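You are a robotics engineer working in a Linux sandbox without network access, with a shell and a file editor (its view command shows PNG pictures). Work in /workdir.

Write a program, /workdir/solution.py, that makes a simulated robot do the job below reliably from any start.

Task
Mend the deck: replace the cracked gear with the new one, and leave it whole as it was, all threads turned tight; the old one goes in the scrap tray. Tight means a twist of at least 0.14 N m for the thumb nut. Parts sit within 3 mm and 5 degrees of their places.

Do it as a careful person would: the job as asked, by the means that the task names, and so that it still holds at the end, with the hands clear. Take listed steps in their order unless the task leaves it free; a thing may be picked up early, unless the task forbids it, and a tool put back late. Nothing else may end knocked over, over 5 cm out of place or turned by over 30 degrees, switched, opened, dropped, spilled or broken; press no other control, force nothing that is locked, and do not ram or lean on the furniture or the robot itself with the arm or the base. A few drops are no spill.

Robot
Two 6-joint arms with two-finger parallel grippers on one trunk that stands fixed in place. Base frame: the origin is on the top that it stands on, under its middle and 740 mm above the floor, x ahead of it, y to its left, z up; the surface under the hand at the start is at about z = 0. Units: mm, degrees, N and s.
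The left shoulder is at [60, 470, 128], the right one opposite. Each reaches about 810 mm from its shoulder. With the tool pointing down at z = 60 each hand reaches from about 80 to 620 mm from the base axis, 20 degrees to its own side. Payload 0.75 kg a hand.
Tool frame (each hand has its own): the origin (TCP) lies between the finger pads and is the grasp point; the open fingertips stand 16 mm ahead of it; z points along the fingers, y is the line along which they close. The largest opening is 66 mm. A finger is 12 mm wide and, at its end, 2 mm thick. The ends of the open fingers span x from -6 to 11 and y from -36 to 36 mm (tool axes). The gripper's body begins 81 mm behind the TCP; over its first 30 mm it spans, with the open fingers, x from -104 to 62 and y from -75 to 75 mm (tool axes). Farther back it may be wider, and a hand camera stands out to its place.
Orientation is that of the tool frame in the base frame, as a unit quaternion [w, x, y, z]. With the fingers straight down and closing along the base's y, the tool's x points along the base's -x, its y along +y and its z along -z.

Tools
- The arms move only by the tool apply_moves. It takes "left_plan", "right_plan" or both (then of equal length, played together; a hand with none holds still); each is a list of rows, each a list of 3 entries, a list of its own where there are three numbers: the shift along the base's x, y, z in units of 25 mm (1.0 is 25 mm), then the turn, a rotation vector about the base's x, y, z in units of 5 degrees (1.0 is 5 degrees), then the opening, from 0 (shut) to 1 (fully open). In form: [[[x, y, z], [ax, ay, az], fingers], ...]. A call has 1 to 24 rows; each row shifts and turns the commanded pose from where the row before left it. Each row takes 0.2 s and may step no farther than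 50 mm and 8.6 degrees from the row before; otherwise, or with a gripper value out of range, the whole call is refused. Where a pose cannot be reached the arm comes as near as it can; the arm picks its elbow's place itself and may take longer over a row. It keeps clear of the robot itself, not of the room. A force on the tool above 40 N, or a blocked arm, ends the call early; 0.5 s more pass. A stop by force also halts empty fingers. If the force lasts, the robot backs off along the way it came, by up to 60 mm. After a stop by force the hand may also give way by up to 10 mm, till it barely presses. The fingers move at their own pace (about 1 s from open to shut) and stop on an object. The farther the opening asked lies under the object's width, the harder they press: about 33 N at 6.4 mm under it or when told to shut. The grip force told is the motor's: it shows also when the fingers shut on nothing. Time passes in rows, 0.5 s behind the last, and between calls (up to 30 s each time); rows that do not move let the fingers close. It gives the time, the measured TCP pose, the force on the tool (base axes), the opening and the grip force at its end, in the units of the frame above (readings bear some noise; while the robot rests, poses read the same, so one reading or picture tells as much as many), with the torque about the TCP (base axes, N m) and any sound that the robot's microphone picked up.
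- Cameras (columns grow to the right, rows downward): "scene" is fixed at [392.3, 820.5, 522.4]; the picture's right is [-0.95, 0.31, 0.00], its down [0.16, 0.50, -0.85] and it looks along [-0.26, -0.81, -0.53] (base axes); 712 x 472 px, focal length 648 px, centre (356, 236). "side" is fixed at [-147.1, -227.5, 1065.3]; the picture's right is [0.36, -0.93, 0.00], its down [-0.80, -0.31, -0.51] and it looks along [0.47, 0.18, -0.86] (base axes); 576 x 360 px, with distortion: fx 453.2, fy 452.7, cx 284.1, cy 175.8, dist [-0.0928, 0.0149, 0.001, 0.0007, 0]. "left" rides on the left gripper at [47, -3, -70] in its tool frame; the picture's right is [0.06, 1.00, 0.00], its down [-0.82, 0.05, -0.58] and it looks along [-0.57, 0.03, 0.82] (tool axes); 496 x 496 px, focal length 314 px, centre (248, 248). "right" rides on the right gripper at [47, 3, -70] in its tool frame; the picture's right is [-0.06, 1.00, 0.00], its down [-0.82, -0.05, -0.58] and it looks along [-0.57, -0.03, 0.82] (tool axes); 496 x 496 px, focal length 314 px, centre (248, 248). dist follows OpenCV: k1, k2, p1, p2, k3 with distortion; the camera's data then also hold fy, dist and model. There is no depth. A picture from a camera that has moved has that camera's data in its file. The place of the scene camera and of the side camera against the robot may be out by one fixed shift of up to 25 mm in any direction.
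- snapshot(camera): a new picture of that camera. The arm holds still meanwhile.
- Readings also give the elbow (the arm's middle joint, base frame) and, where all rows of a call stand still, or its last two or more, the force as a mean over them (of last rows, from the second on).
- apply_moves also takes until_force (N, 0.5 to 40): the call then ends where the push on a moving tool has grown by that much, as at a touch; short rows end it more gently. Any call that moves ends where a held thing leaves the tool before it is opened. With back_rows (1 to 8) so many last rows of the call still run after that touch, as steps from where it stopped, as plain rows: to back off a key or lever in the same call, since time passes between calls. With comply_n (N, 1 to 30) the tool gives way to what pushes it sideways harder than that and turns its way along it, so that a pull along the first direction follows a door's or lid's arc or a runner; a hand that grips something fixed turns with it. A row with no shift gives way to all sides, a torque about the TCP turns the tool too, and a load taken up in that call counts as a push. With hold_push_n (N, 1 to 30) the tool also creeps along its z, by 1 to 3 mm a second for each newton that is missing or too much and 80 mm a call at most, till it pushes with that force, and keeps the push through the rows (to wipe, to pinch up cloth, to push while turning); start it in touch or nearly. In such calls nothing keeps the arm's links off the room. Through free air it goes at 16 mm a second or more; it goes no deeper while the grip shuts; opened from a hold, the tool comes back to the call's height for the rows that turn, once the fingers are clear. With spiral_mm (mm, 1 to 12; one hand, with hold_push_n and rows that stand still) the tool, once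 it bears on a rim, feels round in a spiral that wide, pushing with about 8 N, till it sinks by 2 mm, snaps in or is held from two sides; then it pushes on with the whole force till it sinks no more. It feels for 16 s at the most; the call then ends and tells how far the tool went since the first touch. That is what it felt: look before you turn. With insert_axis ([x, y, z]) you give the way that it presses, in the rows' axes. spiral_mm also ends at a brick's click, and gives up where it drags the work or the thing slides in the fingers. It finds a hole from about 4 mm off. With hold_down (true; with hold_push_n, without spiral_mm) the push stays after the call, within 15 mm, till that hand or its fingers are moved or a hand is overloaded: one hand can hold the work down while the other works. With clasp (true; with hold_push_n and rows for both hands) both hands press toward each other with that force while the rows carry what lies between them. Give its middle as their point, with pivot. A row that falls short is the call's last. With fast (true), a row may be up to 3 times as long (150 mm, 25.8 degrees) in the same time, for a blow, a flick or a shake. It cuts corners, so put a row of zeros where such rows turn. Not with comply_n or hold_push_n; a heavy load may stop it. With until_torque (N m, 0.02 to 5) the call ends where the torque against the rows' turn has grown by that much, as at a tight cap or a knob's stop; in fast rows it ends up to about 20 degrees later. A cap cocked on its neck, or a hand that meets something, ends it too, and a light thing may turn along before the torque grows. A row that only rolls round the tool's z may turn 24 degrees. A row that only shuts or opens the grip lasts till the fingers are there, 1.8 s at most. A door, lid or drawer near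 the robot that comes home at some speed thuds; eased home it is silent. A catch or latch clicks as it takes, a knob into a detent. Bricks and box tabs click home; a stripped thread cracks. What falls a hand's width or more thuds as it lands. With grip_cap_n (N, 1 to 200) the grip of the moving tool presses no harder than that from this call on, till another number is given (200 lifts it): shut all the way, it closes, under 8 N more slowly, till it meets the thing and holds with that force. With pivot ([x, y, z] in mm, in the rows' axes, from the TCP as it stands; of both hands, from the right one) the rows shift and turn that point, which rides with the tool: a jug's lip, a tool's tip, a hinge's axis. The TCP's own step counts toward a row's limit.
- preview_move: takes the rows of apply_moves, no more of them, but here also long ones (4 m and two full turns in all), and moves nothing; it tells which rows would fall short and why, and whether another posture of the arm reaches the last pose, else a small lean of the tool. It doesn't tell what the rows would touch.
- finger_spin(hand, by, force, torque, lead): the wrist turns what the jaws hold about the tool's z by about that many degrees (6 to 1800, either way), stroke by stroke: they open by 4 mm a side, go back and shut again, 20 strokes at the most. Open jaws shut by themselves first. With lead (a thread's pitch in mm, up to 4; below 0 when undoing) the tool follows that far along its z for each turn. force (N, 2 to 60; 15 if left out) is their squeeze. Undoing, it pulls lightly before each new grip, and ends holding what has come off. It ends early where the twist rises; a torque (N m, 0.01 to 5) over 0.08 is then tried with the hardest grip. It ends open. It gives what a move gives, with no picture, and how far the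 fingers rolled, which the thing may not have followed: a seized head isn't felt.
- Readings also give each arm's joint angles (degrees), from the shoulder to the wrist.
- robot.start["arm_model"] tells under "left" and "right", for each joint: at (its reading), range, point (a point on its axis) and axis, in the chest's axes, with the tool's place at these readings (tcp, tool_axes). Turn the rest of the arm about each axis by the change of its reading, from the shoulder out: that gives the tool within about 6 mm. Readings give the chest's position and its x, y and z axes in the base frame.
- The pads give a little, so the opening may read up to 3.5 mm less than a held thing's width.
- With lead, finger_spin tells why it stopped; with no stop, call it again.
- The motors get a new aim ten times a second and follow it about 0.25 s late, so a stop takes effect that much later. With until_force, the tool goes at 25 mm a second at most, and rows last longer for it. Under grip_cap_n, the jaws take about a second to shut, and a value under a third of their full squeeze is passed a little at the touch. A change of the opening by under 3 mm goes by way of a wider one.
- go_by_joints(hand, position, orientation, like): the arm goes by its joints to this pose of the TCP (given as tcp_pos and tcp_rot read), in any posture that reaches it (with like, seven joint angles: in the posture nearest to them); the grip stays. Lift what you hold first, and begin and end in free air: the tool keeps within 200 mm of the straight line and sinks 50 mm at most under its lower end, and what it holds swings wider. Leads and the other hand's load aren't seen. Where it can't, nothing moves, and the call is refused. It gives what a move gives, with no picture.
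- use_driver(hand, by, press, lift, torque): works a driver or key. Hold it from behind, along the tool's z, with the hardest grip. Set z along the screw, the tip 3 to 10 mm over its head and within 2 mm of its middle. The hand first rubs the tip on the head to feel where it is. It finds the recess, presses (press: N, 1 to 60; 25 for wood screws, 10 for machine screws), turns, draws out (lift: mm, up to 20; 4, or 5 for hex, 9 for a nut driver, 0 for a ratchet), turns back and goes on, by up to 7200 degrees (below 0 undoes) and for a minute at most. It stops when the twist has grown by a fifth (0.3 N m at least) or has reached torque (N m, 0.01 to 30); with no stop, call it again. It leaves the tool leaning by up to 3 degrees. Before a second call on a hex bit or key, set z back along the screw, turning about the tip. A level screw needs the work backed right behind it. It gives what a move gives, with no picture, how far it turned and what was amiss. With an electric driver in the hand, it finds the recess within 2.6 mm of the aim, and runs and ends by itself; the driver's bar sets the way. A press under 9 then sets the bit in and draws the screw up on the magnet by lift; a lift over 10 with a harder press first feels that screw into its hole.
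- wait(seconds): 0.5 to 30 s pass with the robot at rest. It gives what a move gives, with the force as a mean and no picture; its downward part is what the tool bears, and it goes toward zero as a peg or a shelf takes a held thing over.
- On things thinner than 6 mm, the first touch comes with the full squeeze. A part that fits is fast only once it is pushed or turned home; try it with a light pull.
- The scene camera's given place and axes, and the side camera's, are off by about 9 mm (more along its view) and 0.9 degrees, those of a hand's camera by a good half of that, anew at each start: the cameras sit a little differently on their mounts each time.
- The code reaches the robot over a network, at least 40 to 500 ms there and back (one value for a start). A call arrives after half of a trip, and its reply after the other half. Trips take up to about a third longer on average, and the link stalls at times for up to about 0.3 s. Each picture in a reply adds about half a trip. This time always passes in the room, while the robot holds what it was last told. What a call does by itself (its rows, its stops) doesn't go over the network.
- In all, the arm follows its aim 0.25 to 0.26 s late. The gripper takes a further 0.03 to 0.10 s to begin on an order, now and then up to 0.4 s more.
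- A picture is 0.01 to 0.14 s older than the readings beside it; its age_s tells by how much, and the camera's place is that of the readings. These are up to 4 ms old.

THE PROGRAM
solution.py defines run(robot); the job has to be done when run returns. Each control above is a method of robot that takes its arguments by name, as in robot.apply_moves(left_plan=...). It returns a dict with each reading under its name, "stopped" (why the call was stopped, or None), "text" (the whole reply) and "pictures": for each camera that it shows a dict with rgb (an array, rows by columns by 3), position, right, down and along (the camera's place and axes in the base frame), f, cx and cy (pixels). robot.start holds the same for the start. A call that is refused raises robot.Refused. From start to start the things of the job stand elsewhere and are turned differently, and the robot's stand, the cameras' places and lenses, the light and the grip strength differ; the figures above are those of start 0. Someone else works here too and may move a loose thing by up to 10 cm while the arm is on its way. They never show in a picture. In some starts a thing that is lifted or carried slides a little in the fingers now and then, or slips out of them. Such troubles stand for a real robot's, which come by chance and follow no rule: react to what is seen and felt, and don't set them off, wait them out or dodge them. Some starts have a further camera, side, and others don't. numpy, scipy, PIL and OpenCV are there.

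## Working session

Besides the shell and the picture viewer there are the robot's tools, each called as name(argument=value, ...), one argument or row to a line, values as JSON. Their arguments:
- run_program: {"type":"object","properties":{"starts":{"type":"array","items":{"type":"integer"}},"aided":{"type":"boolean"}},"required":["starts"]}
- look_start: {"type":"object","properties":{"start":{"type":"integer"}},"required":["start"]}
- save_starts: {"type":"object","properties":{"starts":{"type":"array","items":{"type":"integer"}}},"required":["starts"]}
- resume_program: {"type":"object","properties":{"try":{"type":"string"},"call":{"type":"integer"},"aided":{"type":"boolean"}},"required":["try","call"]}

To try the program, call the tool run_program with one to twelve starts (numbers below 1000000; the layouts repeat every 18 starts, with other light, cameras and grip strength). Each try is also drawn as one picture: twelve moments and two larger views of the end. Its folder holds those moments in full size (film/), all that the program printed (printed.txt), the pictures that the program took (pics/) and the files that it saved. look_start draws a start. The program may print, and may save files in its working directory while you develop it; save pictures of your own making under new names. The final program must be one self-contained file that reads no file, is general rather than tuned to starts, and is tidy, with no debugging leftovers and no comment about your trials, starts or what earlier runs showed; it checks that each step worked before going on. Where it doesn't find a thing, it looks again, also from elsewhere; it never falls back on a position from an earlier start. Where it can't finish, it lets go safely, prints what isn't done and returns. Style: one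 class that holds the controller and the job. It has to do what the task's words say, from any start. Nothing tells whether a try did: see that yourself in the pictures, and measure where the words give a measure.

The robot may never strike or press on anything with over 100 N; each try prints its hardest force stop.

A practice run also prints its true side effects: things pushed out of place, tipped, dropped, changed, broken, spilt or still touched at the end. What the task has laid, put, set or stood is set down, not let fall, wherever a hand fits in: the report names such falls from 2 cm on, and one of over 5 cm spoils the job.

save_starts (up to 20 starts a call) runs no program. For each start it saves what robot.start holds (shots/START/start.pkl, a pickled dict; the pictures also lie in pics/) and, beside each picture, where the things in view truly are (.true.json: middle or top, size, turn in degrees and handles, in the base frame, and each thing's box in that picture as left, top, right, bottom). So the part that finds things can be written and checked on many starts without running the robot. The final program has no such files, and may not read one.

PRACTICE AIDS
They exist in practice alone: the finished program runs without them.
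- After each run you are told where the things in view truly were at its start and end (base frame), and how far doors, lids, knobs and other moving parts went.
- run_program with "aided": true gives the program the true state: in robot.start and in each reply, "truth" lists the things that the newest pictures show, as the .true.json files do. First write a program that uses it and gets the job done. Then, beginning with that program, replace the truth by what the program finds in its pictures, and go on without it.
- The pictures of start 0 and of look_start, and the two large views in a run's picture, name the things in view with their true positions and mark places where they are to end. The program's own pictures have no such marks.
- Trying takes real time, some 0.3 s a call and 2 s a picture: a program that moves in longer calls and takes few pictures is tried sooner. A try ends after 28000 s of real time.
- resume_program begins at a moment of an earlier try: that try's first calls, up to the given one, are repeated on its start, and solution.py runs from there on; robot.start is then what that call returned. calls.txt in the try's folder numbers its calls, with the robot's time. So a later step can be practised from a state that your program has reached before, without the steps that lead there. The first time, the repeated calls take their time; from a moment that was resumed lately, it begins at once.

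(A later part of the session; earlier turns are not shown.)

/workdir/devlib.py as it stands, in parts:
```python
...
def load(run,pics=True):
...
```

```bash
cd /workdir && cat p4_arm.py
```

```text
# ---------------------------------------------------------------- the job

JOINTS = [0, 1, 3, 4, 5, 6]
DEAD_BAND = np.array([0.06, 0.55, 0.28, 0.22, 0.05, 0.05])    # a joint's command leads it by this much
SAG = np.array([0, 0.115, 0.063, 0, 0, 0])                    # and by this much more for each mm of lift per degree
WRIST_REACH, TOOL_LENGTH = 596.0, 200.0
WRIST_TURN = 160.0
FULL_OPENING = 66.0
TRAVEL_Z = 112.0
STILL, UP = np.zeros(6), np.eye(6)[2]

# The bench's map, and the places (distance and bearing from the shoulder) from which it is surveyed.
CELL = 4.0
MAP_X, MAP_Y = np.arange(-100, 700, CELL), np.arange(-300, 700, CELL)
MAP = np.dstack(np.meshgrid(MAP_X, MAP_Y, indexing="ij"))
SURVEY_Z = 320.0
SURVEY = [(150, 0), (140, -45), (130, -85), (330, -80), (440, -58), (340, -40)]

NUT_RADIUS = 158.0          # nearer to the shoulder than this the hand can't turn a nut
LOOSE_NUT_Z = 63.8          # where a nut rests on its stud before the thread takes
STROKE, STROKE_Z, PITCH = 235.0, 79.0, 0.8


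def loose_part(name, shape, tint, grip_z=0.0, width=0.0, seat=None, fitted=False, round=True):
    """A thing of the job; grip_z is the grasp point's height over its foot, seat its place on the deck."""
    return SimpleNamespace(name=name, shape=shape, tint=tint, grip_z=grip_z, width=width, seat=seat,
                           fitted=fitted, round=round, pose=None)


class DeckRepair:
    """The arm's controller and the steps of the repair."""

    def __init__(self, robot):
        self.robot = robot
        self.reading = robot.start
        self.mat = self.deck = self.held = self.in_hand = None
        self.clear = np.zeros(MAP.shape[:2], bool)
        self.nuts = [loose_part("thumb nut", NUT, YELLOW_TINT, 19.0, 18.8, shift(x, 0, NUT_Z), True) for x in (-STUD_X, STUD_X)]
        self.bridge = loose_part("bridge", BRIDGE, NEUTRAL_TINT, 18.0, 17.5, shift(z=BRIDGE_Z), True, False)
        self.old_gear = loose_part("cracked gear", OLD_GEAR, YELLOW_TINT, 23.0, 14.5, shift(z=GEAR_Z), True)
        self.new_gear = loose_part("new gear", NEW_GEAR, NEUTRAL_TINT, 23.0, 14.5, shift(z=GEAR_Z))
        self.tray = loose_part("scrap tray", TRAY, RED_TINT, round=False)
        self.parts = [*self.nuts, self.bridge, self.old_gear, self.new_gear, self.tray]

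    # ------------------------------------------------------------ the arm

    def use(self, side):
        """Make this arm the one that all further moves and pictures refer to."""
        start = self.robot.start
        model, chest = start["arm_model"][side], np.round(start["chest position"])
        axes = np.array(model["axis"])[JOINTS]
        tool = pose(Rotation.from_matrix(np.transpose(model["tool_axes"])).as_matrix(), model["tcp"] + chest)
        self.chain = SimpleNamespace(axes=axes / norm(axes, axis=1)[:, None], at=np.array(model["at"])[JOINTS],
                                     points=np.array(model["point"])[JOINTS] + chest, tool=tool)
        self.side, self.shoulder = side, self.chain.points[1]
        self.given_mount = inv(tool) @ camera_pose(start["pictures"][side])
        self.mount = self.given_mount
        self.offsets, self.slack = np.zeros(6), np.zeros(6)
        self.opening, self.roll_axis = FULL_OPENING, -UP[:3]
        self.q = self.read_joints()

    def read(self, name):
        return np.array(self.reading[f"{self.side}_{name}"], float)

    def read_joints(self):
        """The joint angles, refined by the finer reading of the tool's pose."""
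        q = self.read("joint angles")[JOINTS]
        T, J = forward(self.chain, q)
        told = pose(Rotation.from_quat(np.roll(self.read("tcp_rot"), -1)).as_matrix(), self.read("tcp_pos"))
        weights = 1 / np.repeat([0.1, 0.06], 3) ** 2
        return q + np.linalg.solve(J.T @ (J * weights[:, None]) + np.eye(6) / 0.04 ** 2, J.T @ (weights * gap(T, told)))

    @property
    def tool(self):
        """Where the tool truly is."""
        return forward(self.chain, self.q + self.offsets)[0]

    def bearing(self, T):
        return heading(T[:2, 3] - self.shoulder[:2])

    def radius(self, T):
        return norm(T[:2, 3] - self.shoulder[:2])

    def within_reach(self, T):
        """The pose, leant away from the shoulder by as little as brings the wrist within reach."""
        axis = -unit(self.bearing(T) + 90)
        for angle in np.arange(0, 60, 0.2):
            leant = pose(rot(axis * angle) @ T[:3, :3], T[:3, 3])
            if norm(apply(leant, [0, 0, -TOOL_LENGTH]) - self.shoulder) <= WRIST_REACH:
                break
        return leant

    def path(self, start, goal, pace):
        """Poses on the straight way to the goal, turning so that the wrist never passes its stop."""
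        ends = []
        for T in (start, goal):
            yaw, lean = yaw_and_lean(T)
            ends.append(np.r_[T[:3, 3], self.bearing(T) + wrap(yaw - self.bearing(T)), lean])
        way = ends[1] - ends[0]
        count = int(max(1, np.ceil(norm(way[:3]) / pace), np.ceil(norm(way[3:]) / 7.8)))
        return [self.within_reach(hand_pose(v[:3], v[3], v[4:])) for v in np.linspace(*ends, count + 1)[1:]]

    def call(self, control, **arguments):
        self.reading = getattr(self.robot, control)(**arguments)
        self.q = self.read_joints()
        return self.reading

    def row(self, step):
        return [(step[:3] / 25).tolist(), (step[3:] / 5).tolist(), self.opening / FULL_OPENING]

    def rows(self, step, longest=8.5):
        """The rows that shift and turn the command by this step."""
        count = int(np.ceil(max(norm(step[:3]) / 49, norm(step[3:]) / longest, 1e-6)))
        self.roll_axis = rot(step[3:]) @ self.roll_axis
        return [self.row(step / count)] * count

    def roll_rows(self, angle, longest=23.6):
        """The rows that turn the wrist alone; positive is anticlockwise as seen from above."""
        return self.rows(np.r_[0, 0, 0, -self.roll_axis * angle], longest)

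    def finger_rows(self, opening):
        self.opening = opening
        return self.rows(STILL)

    def play(self, rows, **options):
        """False if a call was stopped or fell short."""
        for k in range(0, len(rows), 24):
            reply = self.call("apply_moves", **{self.side + "_plan": rows[k:k + 24]}, **options)
            if reply["stopped"] or "out of reach" in reply["text"]:
                return False
        return True

    def step(self, steps, **options):
        return self.play([row for step in steps for row in self.rows(step)], **options)

    def command_for(self, q, slack):
        """The commanded pose under which the soft joints come to rest at these angles."""
        return forward(self.chain, q + slack + SAG * forward(self.chain, q)[1][2])[0]

    def steps_along(self, poses):
        """The command's steps that lead the tool along these poses, and the joints' aims at the end."""
        q, slack = self.q, self.slack
        aims = [self.command_for(q, slack)]
        for T in poses:
            ahead = inverse(self.chain, T, q + self.offsets) - self.offsets
            slack = np.where(np.abs(ahead - q) > 0.03, np.sign(ahead - q) * DEAD_BAND, slack)
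            q = ahead
            aims.append(self.command_for(q, slack))
        return [gap(a, b) for a, b in zip(aims, aims[1:])], q + slack

    def follow(self, poses):
        """Send the tool along these poses. False if it was stopped."""
        steps, aims = self.steps_along(poses)
        done = self.step(steps + [STILL])
        self.slack = np.clip(aims - self.q, -DEAD_BAND, DEAD_BAND) * done
        if not done:
            self.roll_axis = self.command_for(self.q, self.slack)[:3, 2]
        return done

    def move(self, goal, pace=20.0):
        return self.follow(self.path(self.tool, goal, pace))

    def way_over(self, goal, height):
        """The poses that lead up to the height of travel and on to a place above the goal."""
        start, poses = self.tool, []
        if start[2, 3] < TRAVEL_Z - 6:
            poses = self.path(start, shift(z=TRAVEL_Z - start[2, 3]) @ start, 25)
        return poses + self.path(poses[-1] if poses else start, shift(z=height - goal[2, 3]) @ goal, 40)

    def travel(self, goal, height=TRAVEL_Z):
        return self.follow(self.way_over(goal, height))

    def can_reach(self, goal):
        """Whether the hand gets to this pose, and a little nearer to the shoulder, without meeting the robot."""
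        way = self.way_over(goal, TRAVEL_Z)
        poses = way[::-5][::-1] + [self.within_reach(shift(*unit(self.bearing(goal)) * -k) @ goal) for k in (0, 5)]
        rows = [self.row(step) for step in self.steps_along(poses)[0]]
        return "fall short" not in self.robot.preview_move(**{self.side + "_plan": rows})["text"]

    def settle(self, goal, across=0.5, height=1.0, turn=0.8, tries=8):
        """Close in on a pose from above, by small hops that always load the joints the same way."""
        goal = self.within_reach(goal)
        for k in range(tries + 1):
            miss = gap(self.tool, goal)
            if norm(miss[:2]) < across and abs(miss[2]) < height and norm(miss[3:5]) < 0.8 and abs(miss[5]) < turn:
                return True
            if k == tries or not self.step([miss * (0.8 if k < 2 else 0.6) + 8 * UP, STILL, -4 * UP, -4 * UP, STILL]):
                return False

    def set_fingers(self, opening, **options):
        self.play(self.finger_rows(opening), **options)
```

```bash
cd /workdir && cat p5_see.py
```

```text
    # ------------------------------------------------------------ seeing

    def look(self):
        """A picture of the hand's camera, with the joint angles and the camera's true pose."""
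        picture = self.robot.snapshot(camera=self.side)["pictures"][self.side]
        view = make_view(picture)
        self.q = view.q = inverse(self.chain, camera_pose(picture) @ inv(self.given_mount), self.q)
        view.opening = float(self.read("gripper_width"))
        self.place_view(view)
        return view

    def place_view(self, view):
        view.camera = forward(self.chain, view.q + self.offsets)[0] @ self.mount
        view.hidden = view.fingers = finger_shadow(view, self.mount, view.opening)
        if self.held:
            view.hidden = view.fingers | shape_shadow(view, inv(self.mount) @ self.in_hand, self.held.shape)

    def measure_mount(self, view):
        """Fit the fingers' outline; gives the camera's pose on the hand and the fit's quality."""
        bare = SimpleNamespace(**{**vars(view), "hidden": np.zeros_like(view.hidden)})
        rows = finger_edges(view.opening)
        rows[:, :3], rows[:, 3:6] = apply(inv(self.given_mount), rows[:, :3]), rows[:, 3:6] @ self.given_mount[:3, :3]
        shifts = np.mgrid[-12:12.1:1, -12:12.1:1, -26:26.1:2].reshape(3, -1).T
        pixels = project(view, rows[:, :3] + shifts[:, None])
        along = project(view, rows[:, :3] + rows[:, 3:6]) - project(view, rows[:, :3])
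        across = 4 * np.c_[-along[:, 1], along[:, 0]] / norm(along, axis=1)[:, None]
        light = np.log(view.image.mean(2) + 10)
        contrast = np.clip(sample(light, pixels + across) - sample(light, pixels - across), -0.7, 0.7)
        found = fit(bare, shift(*shifts[contrast.mean(1).argmax()]), lambda eye: rows, (8, 6, 3, 2), (0.4, 0.4, 0.4, 4, 4, 8))
        return self.given_mount @ inv(found.M), found.quality

    def learn_mat(self, views):
        tints = np.vstack([chroma(view.image)[~view.hidden & (view.image[..., 1] > 50)][::7] for view in views])
        self.mat = np.median(tints[(tints[:, 0] < -0.12) & (tints[:, 1] < 0)], axis=0)

    def is_mat(self, image):
        return (norm(chroma(image) - self.mat, axis=-1) < 0.11) & (image[..., 1] > 30)

    def has_tint(self, image, tint):
        tints = chroma(image) - self.mat
        return ((tints > tint[0]) & (tints < tint[1])).all(-1)

    def map_bench(self, view):
        """Which cells of the map this picture shows, and which of them as bare mat."""
        image, seen = from_above(view, MAP_X, MAP_Y, 0)
        return seen, seen & self.is_mat(image)

    def note_bench(self, view, around):
        """Bring the map up to date near a place."""
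        seen, mat = self.map_bench(view)
        self.clear = np.where(seen & (norm(MAP - around[:2, 3], axis=2) < 80), mat, self.clear)

    def deck_shape(self):
        return DECK + [prism for part in self.parts if part.fitted for prism in moved(part.shape, part.seat[0, 3], part.seat[2, 3])]

    def seek_deck(self, view):
        """Search a whole picture for the deck; the best fit, or None."""
        xs, ys = (view.camera[k, 3] + np.arange(-450, 451, 3.0) for k in (0, 1))
        image, seen = from_above(view, xs, ys, PLATE_Z)
        mat = self.is_mat(image) & seen
        if mat.sum() < 500:
            return None
        dark = seen & (image.max(2) < 0.65 * np.median(image[mat][:, 1]))
        matness, darkness = (seen * (2.0 * mask - 1) for mask in (mat, dark))
        grid, guesses = square_grid(135, 3.0), []
        for yaw in range(0, 360, 8):
            x, y = grid @ unit(yaw)[:2], grid @ unit(yaw + 90)[:2]
            out = np.maximum(np.abs(x) - 85, np.abs(y - 14) - 62)
            reels, bare = np.hypot(np.abs(x) - 21, y - 30) < 15, (out < -8) & (y < -22)
            score = (share(matness, (out > 8) & (out < 24)) - share(matness, out < -3)
                     + (share(darkness, reels) - share(darkness, bare)) / 2)
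            i, j = np.unravel_index(score.argmax(), score.shape)
            guesses.append((score[i, j], standing([xs[i], ys[j], 0], yaw)))
        best = max((fit_shape(view, inv(view.camera) @ guess, self.deck_shape(), (16, 12, 8, 6, 4, 3, 2, 2), (4, 4, 8, 15, 15, 15))
                    for _, guess in sorted(guesses, key=lambda guess: -guess[0])[:5]), key=lambda found: found.quality)
        return best if best.quality > 0.6 and best.count > 100 else None

    def fit_deck(self, view, slack=1.0):
        """Fit the deck near its last place; slack widens how far its tilt and height may differ."""
        guess, best = inv(view.camera) @ self.deck, None
        for reaches, turn, slide in (((4, 3, 2, 2), 0.5, 2), ((12, 8, 5, 3, 2, 2), 2, 6), ((30, 20, 12, 8, 5, 3, 2, 2), 4, 12)):
            found = fit_shape(view, guess, self.deck_shape(), reaches, (0.1 * slack, 0.1 * slack, turn, slide, slide, 0.25 * slack))
            if best is None or found.quality > best.quality:
                best = found
            if best.quality > 0.8:
                break
        return best

    def calibrate(self, sightings, mount):
        """Find the joints' offsets and the camera's tilt that best explain these fits of the deck."""
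        first = sightings[0][0].camera @ sightings[0][1].M
        middle = shift(z=45)
        spread = np.r_[0.01, 1.5, 1.5, 2.5, 2.5, 2.5, 0.3, 0.3, 0.3, 0.2, 0.2, 0.3]
        about_tips = inv(mount) @ shift(z=10)

        def unpack(v):
            deck = standing([*(first[:2, 3] + v[12:14]), 0], heading(first[:3, 0]) + v[14])
            return v[:6], mount @ about_tips @ nudge(v[6:12]) @ inv(about_tips), deck

        def misses(v):
            offsets, camera, deck = unpack(v)
            rows = [gap(deck @ middle, forward(self.chain, view.q + offsets)[0] @ camera @ found.M @ middle)
                    / np.hypot(np.roll(found.error, 3) * 2, np.repeat([0.3, 0.15], 3)) for view, found in sightings]
            return np.r_[np.ravel(rows), v[:12] / spread]

        solved = minimise(misses, np.zeros(15))
        self.offsets, self.mount, self.deck = unpack(solved)
        return np.sqrt(np.mean(misses(solved) ** 2))

    def seek_part(self, view, part, near=None, reach=380):
        """Search a picture for a thing that lies on the mat; its pose and how well it matches, or None."""
        body = part.shape[0]
        size = norm(body.middle, axis=1).max()
        cell = float(np.clip(size / 10, 1.5 if reach < 200 else 2.0, 2.5 if part is self.bridge else 4.0))
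        xs, ys = ((view.camera if near is None else near)[k, 3] + np.arange(-reach, reach, cell) for k in (0, 1))
        image, seen = from_above(view, xs, ys, body.z1)
        seen &= np.hypot(xs[:, None] - view.camera[0, 3], ys - view.camera[1, 3]) < 1.4 * view.camera[2, 3]
        like, mat = seen & self.has_tint(image, part.tint), seen & self.is_mat(image)
        grid, guesses, best = square_grid(size + 12, cell), [], None
        for yaw in (0,) if part.round else range(0, 180, 6):
            out = outside(body, yaw, grid)
            around = (out > 3) & (out < 11)
            score = share(like, out < -1) * share(mat, around) * (1 - share(like, around))
            for _ in range(3 if part.round else 1):
                i, j = np.unravel_index(score.argmax(), score.shape)
                guesses.append((score[i, j], standing([xs[i], ys[j], 0], yaw)))
                score[np.hypot(xs[:, None] - xs[i], ys - ys[j]) < 20] = 0
        for score, guess in sorted(guesses, key=lambda guess: -guess[0])[:3]:
            found = fit_shape(view, inv(view.camera) @ guess, part.shape, (8, 5, 3, 2), (0.2, 0.2, 5, 4, 4, 2))
            found.pose, found.match = view.camera @ found.M, score * found.quality
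            if score > 0.4 and found.quality > 0.7 and not self.is_other(part, found.pose) and (not best or found.match > best.match):
                best = found
        return best

    def is_other(self, part, T):
        """Whether a like thing is known to lie at this place."""
        return any(other is not part and other.shape is part.shape and other.pose is not None and not other.fitted
                   and norm(other.pose[:2, 3] - T[:2, 3]) < 15 for other in self.parts)

    def locate(self, view, part, guess, spread):
        """Fit a thing near a guess; its pose, or None."""
        for reaches in ((4, 3, 2, 2), (10, 6, 4, 3, 2), (20, 14, 8, 5, 3, 2)):
            found = fit_shape(view, inv(view.camera) @ guess, part.shape, reaches, spread)
            if found.quality > 0.7 and found.count > 8:
                return view.camera @ found.M
        return None

    def track_deck(self, view):
        """The deck's pose in this picture, which also becomes its known place; None if it isn't there."""
        found = self.fit_deck(view)
        if found.quality < 0.6 or found.count < 25:
            return None
        self.deck = level(view.camera @ found.M, 0)
        return view.camera @ found.M

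    def see_held(self, view):
        """Measure how the held part sits in the fingers. False if it isn't seen there."""
        bare = SimpleNamespace(**{**vars(view), "hidden": view.fingers})
        tool = view.camera @ inv(self.mount)
        found = self.locate(bare, self.held, tool @ self.in_hand, (0.5, 0.5, 1, 2, 2, 1))
        if found is not None:
            self.in_hand = inv(tool) @ found
        return found is not None
```

```bash
cd /workdir && cat p6_job.py explib.py exp8.py
```

```text
    # ------------------------------------------------------------ finding things

    def survey(self):
        """Pictures of the bench from above."""
        views, self.opening = [], FULL_OPENING if not self.held else self.opening
        for radius, bearing in SURVEY:
            self.travel(hand_pose(self.shoulder + radius * unit(bearing), bearing), SURVEY_Z)
            views.append(self.look())
        return views

    def best_sighting(self, views, part):
        found = [found for found in (self.seek_part(view, part) for view in views) if found]
        return max(found, key=lambda found: found.match).pose if found else None

    def prepare(self):
        """Clear the right arm away, find the things and calibrate the left arm on the deck."""
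        self.use("right")
        if self.tool[1, 3] > -300:
            self.move(hand_pose([270, -440, 300], 0), 40)
        self.use("left")
        views = self.survey()
        self.mount, quality = max((self.measure_mount(view) for view in views[:3]), key=lambda found: found[1])
        if quality < 0.75:
            raise RuntimeError("the camera doesn't show the fingers")
        mount = self.mount
        for view in views:
            self.place_view(view)
        self.learn_mat(views)
        sightings = [(view, found) for view, found in ((view, self.seek_deck(view)) for view in views[1:]) if found]
        if not sightings:
            raise RuntimeError("the deck wasn't found")
        sightings = [max(sightings, key=lambda sighting: sighting[1].count)]
        self.calibrate(sightings, mount)
        for height, turn, lean in ((170, 0, 0), (130, 60, 0), (130, -60, 0), (135, 0, -15), (135, 0, 15)):
            yaw = self.bearing(self.deck) + turn
            self.move(hand_pose(self.deck[:3, 3] + [0, 0, height] - 25 * unit(yaw), yaw, lean * unit(yaw + 90)), 45)
            view = self.look()
            found = self.fit_deck(view, 12)
            if found.quality > 0.6:
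                sightings.append((view, found))
                error = self.calibrate(sightings, mount)
        if len(sightings) < 4 or error > 2:
            raise RuntimeError("the deck wasn't seen well enough")
        for view in views:
            self.place_view(view)
            self.clear |= self.map_bench(view)[1]
        for part in (self.new_gear, self.tray):
            part.pose = self.best_sighting(views, part)
        return views

    def find(self, part):
        """Bring the hand over a loose thing and see where it lies; if it isn't there, look from higher up."""
        for _ in range(4):
            if part.pose is not None:
                self.travel(self.hand_over(part, part.pose))
                view = self.look()
                found = self.seek_part(view, part, part.pose, 150)
                if found:
                    moved_by = norm(found.pose[:2, 3] - part.pose[:2, 3])
                    part.pose = self.nearest_turn(part, found.pose)
                    self.note_bench(view, part.pose)
                    if moved_by < 20:
                        return
                    continue
            found = self.best_sighting(self.survey(), part)
            if found is None:
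                break
            part.pose = self.nearest_turn(part, found)
        raise RuntimeError(f"the {part.name} wasn't found")

    def nearest_turn(self, part, T):
        """Of the two poses that look alike, the one that is turned least from the thing's last pose."""
        flipped = part.pose is not None and abs(wrap(yaw_of(T) - yaw_of(part.pose))) > 90
        return T @ standing([0, 0, 0], 180 * flipped)

    def see_deck(self):
        """Look at the deck from where the hand is; its pose as seen from here."""
        view = self.look()
        if self.held:
            self.see_held(view)
        deck = self.track_deck(view)
        if deck is None:
            raise RuntimeError("the deck was lost from sight")
        return deck

    # ------------------------------------------------------------ choosing places

    def tall_things(self):
        """The cells under large things other than the deck and the tray."""
        tall = ~self.clear & (norm(MAP - apply(self.deck, [0, 14, 0])[:2], axis=2) > 125)
        if self.tray.pose is not None:
            tall &= norm(MAP - self.tray.pose[:2, 3], axis=2) > 85
        return cv2.morphologyEx(tall.astype(np.uint8), cv2.MORPH_OPEN, cv2.getStructuringElement(cv2.MORPH_ELLIPSE, (17, 17))) > 0

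    def hand_over(self, part, place):
        """The hand's pose for a thing on the bench, turned so that it keeps best clear of what stands around."""
        bearing, grip = self.bearing(place), place[:3, 3] + part.grip_z * UP[:3]
        if part is self.tray:
            return hand_pose(grip, bearing)
        yaws = bearing + np.arange(-150, 151, 15) if part.round else yaw_of(place) + np.array([0, 180])
        depth = clearance(self.tall_things())
        blocked = ~self.clear & (outside(part.shape[0], yaw_of(place), MAP - place[:2, 3]) > 9)

        def cost(yaw):
            ahead, aside = (MAP - place[:2, 3]) @ unit(yaw)[:2], np.abs((MAP - place[:2, 3]) @ unit(yaw + 90)[:2])
            fingers = (ahead > -18) & (ahead < 24) & (aside < 42)
            body = (ahead > -70) & (ahead < 110) & (aside < 80)
            turn = abs(wrap(yaw - bearing))
            return blocked[fingers].sum() + max(0, depth[body].max() - 15) + turn / 30 + 1000 * (turn > WRIST_TURN)

        for yaw in sorted(yaws, key=cost):
            if self.radius(place) > 200 or self.can_reach(hand_pose(grip, yaw)):
                return hand_pose(grip, yaw)
        raise RuntimeError(f"the {part.name} lies out of reach")

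    def free_place(self, part):
        """A bare place on the mat near the deck, with room for the hand."""
        radius = norm(MAP - self.shoulder[:2], axis=2)
        room = np.minimum(clearance(self.clear) - (0 if part.round else 35), 52)
        merit = (room + np.minimum(clearance(~self.tall_things()), 110) / 3 - norm(MAP - self.deck[:2, 3], axis=2) / 25
                 - np.maximum(np.abs(radius - 350) - 130, 0))
        cell = np.unravel_index(merit.argmax(), merit.shape)
        if room[cell] < 32:
            raise RuntimeError(f"there is no room to lay the {part.name} down")
        place = shift(*MAP[cell])
        return standing(place[:3, 3], self.bearing(place))

    # ------------------------------------------------------------ handling

    def holds(self, part):
        return abs(self.read("gripper_width") - part.width) < 3

    def grip(self, part, place):
        """Shut the fingers on a part that stands at this pose."""
        self.set_fingers(0)
        if not self.holds(part):
            raise RuntimeError(f"the fingers missed the {part.name}")
        self.held, self.in_hand = part, inv(self.tool) @ place
        self.in_hand[1, 3] = 0

    def release(self):
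        part, self.held = self.held, None
        part.pose = level(self.tool @ self.in_hand)
        self.set_fingers(part.width + 10)

    def pick_up(self, part):
        """Take a part from the bench."""
        self.opening = part.width + 18
        self.find(part)
        goal = self.hand_over(part, part.pose)
        yaw = yaw_and_lean(goal)[0]
        self.travel(goal)
        for height in (25, 4):
            self.move(shift(z=height) @ goal)
            found = self.locate(self.look(), part, level(part.pose), (0.1, 0.1, 3, 4, 4, 3))
            if found is None:
                raise RuntimeError(f"the {part.name} was lost from sight")
            part.pose = level(found)
            if not part.round:
                yaw += wrap(2 * (yaw_of(found) - yaw)) / 2
            goal = hand_pose(found[:3, 3] + part.grip_z * UP[:3], yaw)
        self.settle(goal, 0.8)
        self.grip(part, part.pose)
        self.move(shift(z=15) @ self.tool, 8)
        self.see_held(self.look())

    def take_out(self, part, yaw, lift):
        """Lift a part straight off the deck."""
        self.opening = part.width + 11
        hand = lambda deck: hand_pose(apply(deck @ part.seat, [0, 0, part.grip_z]), yaw_of(deck) + yaw)
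        self.travel(hand(self.deck))
        self.move(shift(z=22) @ hand(self.see_deck()))
        self.move(shift(z=3) @ hand(self.see_deck()), 10)
        deck = self.see_deck()
        self.settle(hand(deck), 0.7)
        self.grip(part, deck @ part.seat)
        self.see_deck()
        part.fitted = False
        self.move(shift(z=lift) @ self.tool, 4)
        self.see_deck()

    def lay_down(self):
        """Put the held part on a bare place of the mat."""
        part = self.held
        for _ in range(4):
            place = self.free_place(part)
            goal = self.hand_over(part, place)
            self.travel(goal)
            self.note_bench(self.look(), place)
            if not (~self.clear & (outside(part.shape[0], yaw_of(place), MAP - place[:2, 3]) < 20)).any():
                break
        self.lower(goal, 0)
        self.release()
        self.clear &= outside(part.shape[0], yaw_of(part.pose), MAP - part.pose[:2, 3]) > 4

    def lower(self, goal, floor):
        """Lower the held part till its lowest point is at the floor's height."""
        body = self.held.shape[0]
        feet = np.c_[body.middle, np.zeros(len(body.middle))]
        for _ in range(2):
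            goal = self.within_reach(goal)
            goal = shift(z=floor - apply(goal @ self.in_hand, feet)[:, 2].min()) @ goal
        self.move(shift(z=12) @ goal)
        self.move(shift(z=-0.5) @ goal, 4)

    def scrap(self):
        """Lay the held gear in the tray."""
        self.find(self.tray)
        self.lower(self.hand_over(self.tray, self.tray.pose) @ shift(z=-30), self.tray.pose[2, 3] + TRAY_FLOOR)
        self.release()

    # ------------------------------------------------------------ the thumb nuts

    def see_nut(self, nut):
        """Where a nut sits on its stud, and how high that is over the deck's foot."""
        view = self.look()
        deck = self.track_deck(view)
        if deck is None:
            raise RuntimeError("the deck was lost from sight")
        found = self.locate(view, nut, deck @ nut.seat, (0.1, 0.1, 0.1, 1, 1, 4))
        if found is None:
            raise RuntimeError("a nut isn't on its stud")
        nut.seat[2, 3] = (inv(deck) @ found)[2, 3]
        return deck @ nut.seat

    def over_nut(self, nut, turn):
        """Bring the open fingers round a nut, with the wrist turned by so much from its middle."""
        hand = lambda place: hand_pose([*place[:2, 3], STROKE_Z], self.bearing(place) + turn)
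        self.opening = nut.width + 9
        if norm(gap(self.tool, hand(self.deck @ nut.seat))[:3]) > 5:
            self.travel(hand(self.deck @ nut.seat))
            self.move(shift(z=4) @ hand(self.see_nut(nut)), 10)
        place = self.see_nut(nut)
        self.settle(hand(place), 0.8, turn=4)
        return place

    def stroke(self, nut, angle):
        """Shut the fingers, turn the nut, open and turn back."""
        rows = self.finger_rows(0) + self.roll_rows(angle) + self.rows(STILL)
        return self.play(rows + self.finger_rows(nut.width + 9) + self.roll_rows(-angle))

    def undo(self, nut):
        """Spin a nut off its stud and lift it."""
        for strokes in (2, 3, 3, 2):
            self.over_nut(nut, -STROKE / 2)
            start = self.tool
            for _ in range(strokes):
                if abs(self.tool[2, 3] - STROKE_Z) > 1.8 or norm(gap(self.tool, start)[:2]) > 1.5:
                    self.over_nut(nut, -STROKE / 2)
                self.stroke(nut, STROKE)
        place = self.see_nut(nut)
        yaw = self.view_yaw(place)
        self.move(hand_pose(place[:3, 3] + nut.grip_z * UP[:3], yaw), 10)
        place = self.see_nut(nut)
        self.settle(hand_pose(place[:3, 3] + nut.grip_z * UP[:3], yaw), 0.7)
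        self.grip(nut, place)
        self.see_deck()
        nut.fitted = False
        self.move(shift(z=7) @ self.tool, 3)
        self.see_deck()

    def view_yaw(self, place):
        """The hand's yaw over the deck from which its camera sees the most of it."""
        bearing = self.bearing(place)
        return bearing + np.clip(wrap(yaw_of(self.deck) + 90 - bearing), -WRIST_TURN + 20, WRIST_TURN - 20)

    def slide_deck(self, way):
        """Draw the whole deck over the mat by its bridge."""
        self.opening = self.bridge.width + 11
        hand = lambda deck: hand_pose(apply(deck @ self.bridge.seat, [0, 0, self.bridge.grip_z]), yaw_of(deck))
        self.travel(hand(self.deck))
        self.move(shift(z=10) @ hand(self.see_deck()))
        self.settle(hand(self.see_deck()), 1.0)
        self.set_fingers(0)
        start = self.tool
        self.move(shift(*way, 1) @ start, 3)
        self.set_fingers(self.bridge.width + 11)
        self.deck = level(self.tool @ inv(start) @ self.deck, 0)
        self.move(shift(z=30) @ self.tool)
        self.see_deck()
        self.clear &= outside(DECK[1], yaw_of(self.deck), MAP - self.deck[:2, 3]) > 4

    def make_room(self):
        nearest = min((self.deck @ nut.seat for nut in self.nuts), key=self.radius)
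        if self.radius(nearest) < NUT_RADIUS:
            self.slide_deck(unit(self.bearing(nearest))[:2] * (NUT_RADIUS + 2 - self.radius(nearest)))


import sys,time,pickle,glob,functools,traceback; sys.path.insert(0,'/workdir')
from devlib import Logged
LOG=open('trace.txt','w')
def log(*a): print(*a,file=LOG,flush=True)
def save(j,name):
    n=j.robot.count+getattr(j,'base_calls',0)
    pickle.dump({**{k:v for k,v in vars(j).items() if k!='robot'},'base_calls':n},open(f'state_{name}.pkl','wb')); log('== checkpoint',name,'call',n,'t %.0f'%j.reading['time'])
def restore(robot,run,name):
    j=DeckRepair(robot); vars(j).update(pickle.load(open(glob.glob(f'/workdir/runs/{run}*/state_{name}.pkl')[0],'rb')))
    for p in j.parts: p.shape={'thumb nut':NUT,'bridge':BRIDGE,'cracked gear':OLD_GEAR,'new gear':NEW_GEAR,'scrap tray':TRAY}[p.name]
    return j
def rep(j,tag,goal=None):
    r=j.reading; log(tag,'t%.0f'%r['time'],'tool',j.tool[:3,3],'' if goal is None else gap(goal,j.tool),'F',r['left_wrist_force'],r['left_wrist_torque'],'w',r['left_gripper_width'],r['left_grasp_force'],r['stopped'] or '')
def tr(j,*names):
    log('   truth',[(t['name'],t.get('centre'),t['yaw'],t['tilt']) for t in j.robot.last_truth if t['name'] in names])
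def six(T): return np.r_[T[:3,3],rotvec(T)]
def _s(x):
    if isinstance(x,np.ndarray): return str(six(x) if x.shape==(4,4) and x[2,2]>0 else np.r_[x[:3,3],yaw_and_lean(x)[0]] if x.shape==(4,4) else x)
    if isinstance(x,SimpleNamespace): return getattr(x,'name',None) or ('q%.2f n%d'%(x.quality,x.count) if hasattr(x,'quality') else 'view')
    if isinstance(x,(list,tuple)): return '[%d]'%len(x)
    return '%.2f'%x if isinstance(x,float) else str(x)
def _wrap(name,extra=None):
    f=getattr(DeckRepair,name)
    @functools.wraps(f)
    def g(j,*a,**k):
        c=j.robot.count; r=f(j,*a,**k)
        log('%4d t%.0f'%(j.robot.count+getattr(j,'base_calls',0),j.reading['time']),name,*map(_s,a),'->',_s(r),'' if extra is None else extra(j,a,r,j.robot.count-c)); return r
    setattr(DeckRepair,name,g)
_st=lambda j:'F%s Tz%s w%s'%(j.reading[j.side+'_wrist_force'],j.reading[j.side+'_wrist_torque'][2],j.reading[j.side+'_gripper_width'])
_wrap('settle',lambda j,a,r,n:'n%d miss %s'%(n,gap(j.tool,a[0])))
_wrap('follow',lambda j,a,r,n:'to %s miss %s %s'%(_s(a[0][-1]),gap(j.tool,a[0][-1]),_st(j)))
_wrap('fit_deck',lambda j,a,r,n:gap(j.deck@shift(z=60),a[0].camera@r.M@shift(z=60)))
_wrap('see_held',lambda j,a,r,n:six(FLIP@j.in_hand))
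_wrap('stroke',lambda j,a,r,n:str(j.tool[:3,3])+_st(j))
_wrap('set_fingers',lambda j,a,r,n:str(j.tool[:3,3])+_st(j)+' g%s'%j.reading['left_grasp_force'])
for _n in ('locate','seek_part','seek_deck','calibrate','free_place','hand_over','can_reach'): _wrap(_n)
_call=DeckRepair.call
def call(j,control,**k):
    r=_call(j,control,**k)
    x=[l for l in r['text'].split('\n') if not l.startswith(('right','chest','left_','time','left joints','truth'))]
    if r['stopped'] or x: log('   !!',r['stopped'],x)
    return r
DeckRepair.call=call
def run(robot):
    robot=Logged(robot); j=DeckRepair(robot)
    try:
        j.prepare(); save(j,'setup'); j.make_room()
        for n,nut in enumerate(j.nuts):
            j.undo(nut); save(j,f'off{n}'); j.lay_down(); save(j,f'nut{n}')
        j.take_out(j.bridge,0,24); save(j,'bridgeoff'); j.lay_down(); j.travel(j.tool); j.look(); save(j,'bridge')
        j.take_out(j.old_gear,j.view_yaw(j.deck)-yaw_of(j.deck),32); save(j,'gearoff'); j.scrap(); j.travel(j.tool); j.look(); save(j,'scrap')
        j.opening=66
        for y,z in ((0,112),(90,112),(90,85),(0,85),(-60,95)):
            j.move(hand_pose(j.deck[:3,3]+[0,0,z],yaw_of(j.deck)+y)) if z<112 else j.travel(hand_pose(j.deck[:3,3]+[0,0,z],yaw_of(j.deck)+y)); j.see_deck()
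        j.pick_up(j.new_gear); save(j,'newgear')
    except RuntimeError as e: print('FAILED',e); save(j,'fail')
```

```bash
cd /workdir && cat devlib.py dbg.py build.sh && ls runs/016_start6 runs/016_start6/pics | head -80 && sed -n 1,12p runs/016_start6/printed.txt | cut -c1-400
```

```text
import numpy as np, time, pickle
from scipy.spatial.transform import Rotation as Rot
np.set_printoptions(precision=2,suppress=True,linewidth=200)
def q2R(q): return Rot.from_quat([q[1],q[2],q[3],q[0]]).as_matrix()
def down(yaw,pitch=0):
    return Rot.from_euler('z',yaw,degrees=True).as_matrix()@Rot.from_euler('y',pitch,degrees=True).as_matrix()@np.diag([-1.,1,-1])
class Arm:
    def __init__(s,robot,side):
        s.robot=robot; s.side=side; r=s.r=robot.start
        s.p=np.array(r[side+'_tcp_pos']); s.R=q2R(r[side+'_tcp_rot']); s.g=r[side+'_gripper_width']/66 if r[side+'_gripper_width']<65 else 1.0
    def rep(s,tag=''):
        r=s.r;a=s.side
        e=Rot.from_matrix(q2R(r[a+'_tcp_rot'])@s.R.T).as_rotvec(degrees=True)
        print(tag,a[0],'t',r['time'],'cmd',np.round(s.p,1),'err',np.round(np.array(r[a+'_tcp_pos'])-s.p,1),np.round(e,1),'F',r[a+'_wrist_force'],r[a+'_wrist_torque'],'w',r[a+'_gripper_width'],r[a+'_grasp_force'],r['stopped'])
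    def go(s,p=None,R=None,g=None,step=25,tail=0,quiet=False,**kw):
        if g is not None: s.g=g
        p=s.p if p is None else np.array(p,float); R=s.R if R is None else R
        d=p-s.p; w=Rot.from_matrix(R@s.R.T).as_rotvec(degrees=True)
        n=int(max(1,np.ceil(np.linalg.norm(d)/step),np.ceil(np.linalg.norm(w)/8)))
        rows=[[list(d/n/25),list(w/n/5),s.g]]*n+[[[0,0,0],[0,0,0],s.g]]*tail
        for i in range(0,len(rows),24):
            s.r=s.robot.apply_moves(**{s.side+'_plan':rows[i:i+24]},**kw)
            if s.r['stopped']: break
        s.p=p; s.R=R
        if not quiet: s.rep()
        return s.r
    def snap(s):
        return s.robot.snapshot(camera=s.side)

class Logged:
    """records calls and replies to log.pkl"""
    def __init__(s,robot):
        s._r=robot; s.start=robot.start; s.Refused=robot.Refused; s.log=[]; s.count=0; s.last_truth=[]; s.f=open('log.pkl','wb'); s._add('start',{},robot.start)
    def _add(s,n,kw,r):
        import cv2
        r=dict(r); r['pictures']={c:dict(p,rgb=cv2.imencode('.png',p['rgb'])[1]) for c,p in (r.get('pictures') or {}).items()}
        pickle.dump((n,kw,r),s.f); s.f.flush()
    def note(s,**kw): s._add('note',kw,{})
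    def __getattr__(s,n):
        f=getattr(s._r,n)
        def g(**kw):
            s.count+=1; r=f(**kw); s._add(n,kw,r); s.last_truth=r.get('truth') or s.last_truth; return r
        return g
def load(run,pics=True):
    import cv2,glob
    d=glob.glob(f'/workdir/runs/{run}*')[0]; out=[]
    with open(d+'/log.pkl','rb') as f:
        while True:
            try: e=pickle.load(f)
            except EOFError: break
            if pics:
                for p in e[2]['pictures'].values(): p['rgb']=cv2.imdecode(p['rgb'],1)
            out.append(e)
    return out
class Kin:
    def __init__(s,start,side):
        m=start['arm_model'][side]; k=[0,1,3,4,5,6]; c=np.array(start['chest position'])
        s.at=np.array(m['at'])[k]; s.pt=np.array(m['point'])[k]+c; s.ax=np.array(m['axis'])[k]; s.ax/=np.linalg.norm(s.ax,axis=1)[:,None]
        s.tcp=np.array(m['tcp'])+c; s.R0=Rot.from_matrix(np.array(m['tool_axes']).T).as_matrix()
    def fk(s,q,jac=False):
        R=np.eye(3); t=np.zeros(3); A=[];P=[]
        for j in range(6):
            A.append(R@s.ax[j]); P.append(R@s.pt[j]+t)
            Rj=Rot.from_rotvec(s.ax[j]*np.radians(q[j]-s.at[j])).as_matrix()
            t=t+R@(s.pt[j]-Rj@s.pt[j]); R=R@Rj
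        p=R@s.tcp+t
        if jac:
            A=np.array(A); return p,R@s.R0,np.vstack([np.cross(A,p-np.array(P)).T*np.pi/180,A.T])
        return p,R@s.R0
    def ik(s,p,R,q):
        q=np.array(q,float)
        for i in range(30):
            a,B,J=s.fk(q,True); e=np.r_[p-a,Rot.from_matrix(R@B.T).as_rotvec(degrees=True)]
            if np.abs(e).max()<1e-4: break
            d=np.linalg.solve(J.T@J+1e-6*np.eye(6),J.T@e); q+=d*min(1,20/np.abs(d).max())
        return q
def joints(r,side): return np.array(r[side+'_joint angles'])[[0,1,3,4,5,6]]
import src,pickle,glob,re; from src import *; from replay import *
def state(run,name):
    R,j,V=views(run,src); vars(j).update(pickle.load(open(glob.glob(f'/workdir/runs/{run}*/state_{name}.pkl')[0],'rb')))
    for p in j.parts: p.shape={'thumb nut':NUT,'bridge':BRIDGE,'cracked gear':OLD_GEAR,'new gear':NEW_GEAR,'scrap tray':TRAY}[p.name]
    return R,j,{v.i:v for v in V}
def overlay(v,M,shape,im=None,k=2):
    if im is None: im=cv2.resize((255*(v.image.clip(0,255)/255)**.8).astype(np.uint8)[...,::-1],None,fx=k,fy=k,interpolation=cv2.INTER_CUBIC)
    rows,found,across,w=find_edges(v,M,prism_edges(shape,inv(M)[:3,3]),2); px=project(v,apply(M,rows[:,:3])); miss=((px-found)*across).sum(1)
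    for p,m,ww in zip(px,miss,w/rows[:,10]): cv2.circle(im,tuple(((p+.5)*k-.5).round().astype(int)),2,(0,255,0) if abs(m)<1 and ww>.5 else (0,255,255) if abs(m)<1 and ww>0 else (0,0,255),-1)
    return im
def grid(ims,cols,scale=1,out='/tmp/m.png'):
    while len(ims)%cols: ims.append(ims[0]*0)
    im=np.vstack([np.hstack(ims[i:i+cols]) for i in range(0,len(ims),cols)]); cv2.imwrite(out,cv2.resize(im,None,fx=scale,fy=scale,interpolation=cv2.INTER_AREA))
#!/bin/bash
# build.sh [exp.py] : src.py = program; solution.py = program (+ experiment)
cd /workdir; cat p1_geom.py p2_models.py p3_vision.py p4_arm.py p5_see.py p6_job.py > src.py
if [ -n "$1" ]; then cat src.py explib.py $1 > solution.py; else cp src.py solution.py; fi
python3 -m py_compile solution.py
runs/016_start6:
calls.txt
film
film.png
log.pkl
pics
printed.txt
solution.py
state_fail.pkl
state_nut0.pkl
state_off0.pkl
state_setup.pkl
trace.txt

runs/016_start6/pics:
000_left.json
000_left.png
000_right.json
000_right.png
000_scene.json
000_scene.png
000_side.json
000_side.png
004_left.json
004_left.png
006_left.json
006_left.png
009_left.json
009_left.png
011_left.json
011_left.png
013_left.json
013_left.png
016_left.json
016_left.png
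019_left.json
019_left.png
021_left.json
021_left.png
024_left.json
024_left.png
026_left.json
026_left.png
029_left.json
029_left.png
032_left.json
032_left.png
034_left.json
034_left.png
044_left.json
044_left.png
049_left.json
049_left.png
053_left.json
053_left.png
067_left.json
067_left.png
073_left.json
073_left.png
082_left.json
082_left.png
088_left.json
088_left.png
090_left.json
090_left.png
099_left.json
099_left.png
102_left.json
102_left.png
104_left.json
104_left.png
110_left.json
110_left.png
112_left.json
112_left.png
122_left.json
122_left.png
126_left.json
126_left.png
135_left.json
FAILED the deck was lost from sight
```

View /workdir/start0/pics/000_scene.png

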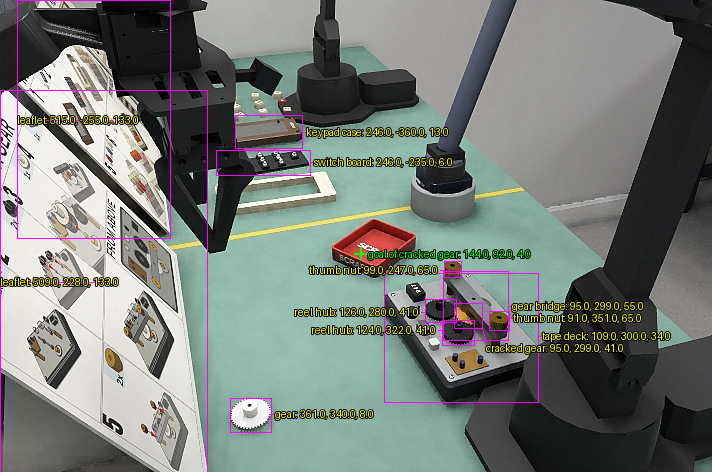

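```bash
cd /workdir && cat > an24.py <<'E'
import json,glob,numpy as np
for s in range(18):
    T={}
    for f in sorted(glob.glob(f'shots/{s}/pics/*.true.json')):
        d=json.load(open(f)); d=d if isinstance(d,list) else d.get('things') or d
        for t in d:
            T.setdefault(t['name'],{})[tuple(t.get('centre') or t.get('top'))]=t
    pol=lambda c:'%3.0f/%3.0f'%(np.hypot(c[0]-60,c[1]-470),np.degrees(np.arctan2(c[1]-470,c[0]-60)))
    g=lambda n:[pol(c) for c in T.get(n,{})]
    print(s,'nuts',g('thumb nut'),'bridge',g('gear bridge'),'yaw',[t['yaw'] for t in T['tape deck'].values()],'gear',g('gear'),'tray',[pol(c) for n in T if 'tray' in n or 'goal' in n for c in T[n]])
print(list(T))
E
python3 an24.py; grep -n "" runs/016_start6/trace.txt | sed -n 40,75p | cut -c1-190
```

```text
0 nuts ['123/-75', '226/-80'] bridge ['175/-78'] yaw [-86.0] gear ['328/-23'] tray ['387/-77']
1 nuts ['337/-65', '430/-72'] bridge ['383/-69'] yaw [-95.0] gear ['395/-41'] tray ['618/-67', '618/-67']
2 nuts ['230/-99', '294/-81'] bridge ['259/-89'] yaw [-38.0] gear ['225/-44'] tray ['373/-59', '373/-59']
3 nuts ['369/-68', '453/-76'] bridge ['410/-72'] yaw [-108.0] gear ['497/-46'] tray ['602/-57', '602/-57']
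4 nuts ['356/-59', '452/-65'] bridge ['404/-62'] yaw [-84.0] gear ['592/-57'] tray ['592/-71', '592/-71']
5 nuts ['357/-78', '439/-69'] bridge ['397/-73'] yaw [-35.0] gear ['441/-46'] tray ['583/-55', '583/-55']
6 nuts ['522/-47', '574/-57'] bridge ['546/-52'] yaw [-113.0] gear ['392/-39'] tray ['464/-73', '464/-73']
7 nuts ['374/-68', '479/-67'] bridge ['426/-68'] yaw [-63.0] gear ['500/-47'] tray ['307/-45', '307/-45']
8 nuts ['401/-49', '416/-64'] bridge ['405/-57'] yaw [-139.0] gear ['490/-38'] tray ['653/-65', '653/-65']
9 nuts ['431/-78', '512/-70'] bridge ['471/-74'] yaw [-36.0] gear ['467/-48'] tray ['629/-56', '629/-56']
10 nuts ['219/-56', '323/-58'] bridge ['271/-57'] yaw [-63.0] gear ['387/-40'] tray ['532/-57']
11 nuts ['328/-61', '431/-58'] bridge ['379/-59'] yaw [-49.0] gear ['500/-71'] tray ['668/-64', '668/-64']
12 nuts ['373/-52', '461/-60'] bridge ['416/-56'] yaw [-90.0] gear ['525/-37'] tray ['685/-57', '685/-57']
13 nuts ['167/-64', '263/-75'] bridge ['214/-70'] yaw [-92.0] gear ['288/-36'] tray ['431/-81', '431/-81']
14 nuts ['379/-65', '480/-68'] bridge ['430/-67'] yaw [-80.0] gear ['522/-45'] tray ['653/-59', '653/-59']
15 nuts ['184/-66', '288/-69'] bridge ['236/-68'] yaw [-73.0] gear ['337/-31'] tray ['393/-44', '393/-44']
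16 nuts ['388/-68', '482/-74'] bridge ['435/-71'] yaw [-97.0] gear ['589/-45'] tray ['610/-56', '610/-56']
17 nuts ['300/-39', '342/-55'] bridge ['317/-48'] yaw [-113.0] gear ['147/-14'] tray ['498/-64']
['tape deck', 'reel hub', 'gear', 'gear bridge', 'thumb nut', 'cracked gear', 'scrap tray', 'keypad case', 'leaflet', 'switch board', 'top frame']
40:  23 t43 seek_part view scrap tray -> None 
41:== checkpoint setup call 23 t 43
42:  24 t50 follow [15] -> True to [ 411.98   81.75  112.   -165.31] miss [ 2.21  1.06  6.04 -0.77 -0.49 -0.11] F[3.6, -3.9, 0.3] Tz-0.03 w28.1
43:  25 t50 fit_deck view -> q0.88 n181 [-0.61 -0.33 -0.08  0.    0.08 -0.04]
44:  25 t50 locate view thumb nut [ 411.41   81.4    58.89   -0.08    0.05 -113.24] [6] -> [ 410.85   81.23   56.97   -0.08    0.05 -113.24] 
45:  26 t52 follow [3] -> True to [ 411.41   81.4    83.   -165.38] miss [-0.73  0.3  -4.27  0.16  0.19 -0.15] F[1.0, -0.7, 1.5] Tz-0.02 w28.1
46:  27 t52 fit_deck view -> q0.80 n121 [-0.05  0.18 -0.01  0.05 -0.04  0.04]
47:  27 t52 locate view thumb nut [ 411.25   81.61   57.13    0.07    0.02 -113.21] [6] -> [ 410.66   81.37   57.52    0.07    0.02 -113.21] 
48:  32 t62 settle [ 411.25   81.61   79.   -165.37] 0.80 -> True n5 miss [ 0.41  0.1  -0.58  0.02  0.01 -0.11]
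49:  33 t68 stroke thumb nut 235.00 -> True [410.13  82.48  76.67]F[-1.3, 1.2, 0.9] Tz0.0 w27.7
50:  34 t68 fit_deck view -> q0.70 n91 [-0.31 -0.01  0.04  0.04 -0.07 -0.04]
51:  34 t68 locate view thumb nut [ 411.02   81.64   57.58    0.1    -0.   -113.25] [6] -> [ 410.88   81.48   58.96    0.1    -0.01 -113.25] 
52:  36 t72 settle [ 411.02   81.64   79.   -165.39] 0.80 -> True n2 miss [-0.61  0.45 -0.54 -0.02  0.06  0.08]
53:  37 t78 stroke thumb nut 235.00 -> True [410.53  81.99  76.23]F[-0.3, 0.1, 0.2] Tz0.01 w27.7
54:  38 t78 fit_deck view -> q0.75 n97 [ 0.02 -0.09  0.08  0.05 -0.11 -0.  ]
55:  38 t78 locate view thumb nut [ 411.12   81.59   59.02    0.15   -0.02 -113.25] [6] -> [ 410.96   81.39   59.48    0.15   -0.02 -113.25] 
56:  39 t80 settle [ 411.12   81.59   79.   -165.39] 0.80 -> True n1 miss [ 0.01  0.46 -0.8  -0.2  -0.16  0.2 ]
57:  40 t86 stroke thumb nut 235.00 -> True [411.82  82.5   77.96]F[-2.6, 0.6, 1.1] Tz0.04 w27.7
58:  41 t86 fit_deck view -> q0.77 n102 [ 0.16 -0.2  -0.3   0.05 -0.11  0.04]
59:  41 t86 locate view thumb nut [ 411.36   81.46   59.09    0.14   -0.02 -113.21] [6] -> [ 410.97   81.23   59.25    0.14   -0.02 -113.21] 
60:  48 t100 settle [ 411.36   81.46   79.   -165.38] 0.80 -> True n7 miss [-0.46  0.38 -0.36 -0.01 -0.    0.24]
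61:  49 t106 stroke thumb nut 235.00 -> True [410.04  81.69  77.58]F[-0.9, 0.8, -0.7] Tz-0.02 w27.7
62:  50 t111 stroke thumb nut 235.00 -> True [410.01  81.49  80.93]F[-1.6, 1.9, 0.2] Tz-0.01 w27.7
63:  51 t111 fit_deck view -> q0.73 n101 [-0.52  0.22 -0.04  0.02 -0.07  0.13]
64:  51 t111 locate view thumb nut [ 410.85   81.78   59.47    0.08   -0.02 -113.08] [6] -> [ 410.38   81.48   60.44    0.08   -0.02 -113.08] 
65:  54 t117 settle [ 410.84   81.78   79.   -165.4 ] 0.80 -> True n3 miss [0.43 0.29 0.83 0.02 0.03 0.11]
66:  55 t123 stroke thumb nut 235.00 -> True [410.18  84.37  74.98]F[-3.0, 3.6, -0.2] Tz-0.05 w28.1
67:  56 t123 fit_deck view -> q0.66 n85 [ 0.12 -0.13 -0.15  0.03 -0.08  0.02]
68:  56 t123 locate view thumb nut [ 411.03   81.67   60.34    0.09   -0.02 -113.06] [6] -> [ 411.01   81.55   61.59    0.09   -0.02 -113.06] 
69:  60 t131 settle [ 411.03   81.67   79.   -165.39] 0.80 -> True n4 miss [ 0.21  0.33 -0.43 -0.14 -0.08 -0.17]
70:  61 t137 stroke thumb nut 235.00 -> True [409.51  82.36  77.46]F[-3.4, 1.7, -0.7] Tz-0.01 w28.1
71:  62 t143 stroke thumb nut 235.00 -> True [410.53  82.66  77.09]F[-0.3, -0.1, -0.3] Tz0.0 w27.7
72:  63 t143 fit_deck view -> q0.72 n95 [-0.32  0.15 -0.05  0.05 -0.08 -0.  ]
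73:  63 t143 locate view thumb nut [ 410.79   81.85   61.71    0.11   -0.   -113.07] [6] -> [ 410.65   81.7    62.57    0.11   -0.   -113.07] 
74:  64 t145 settle [ 410.79   81.85   79.   -165.39] 0.80 -> True n1 miss [-0.22 -0.15 -0.18 -0.15 -0.08 -0.14]
75:  65 t151 stroke thumb nut 235.00 -> True [409.84  82.16  78.52]F[-1.0, 0.9, 0.2] Tz0.0 w27.7
```

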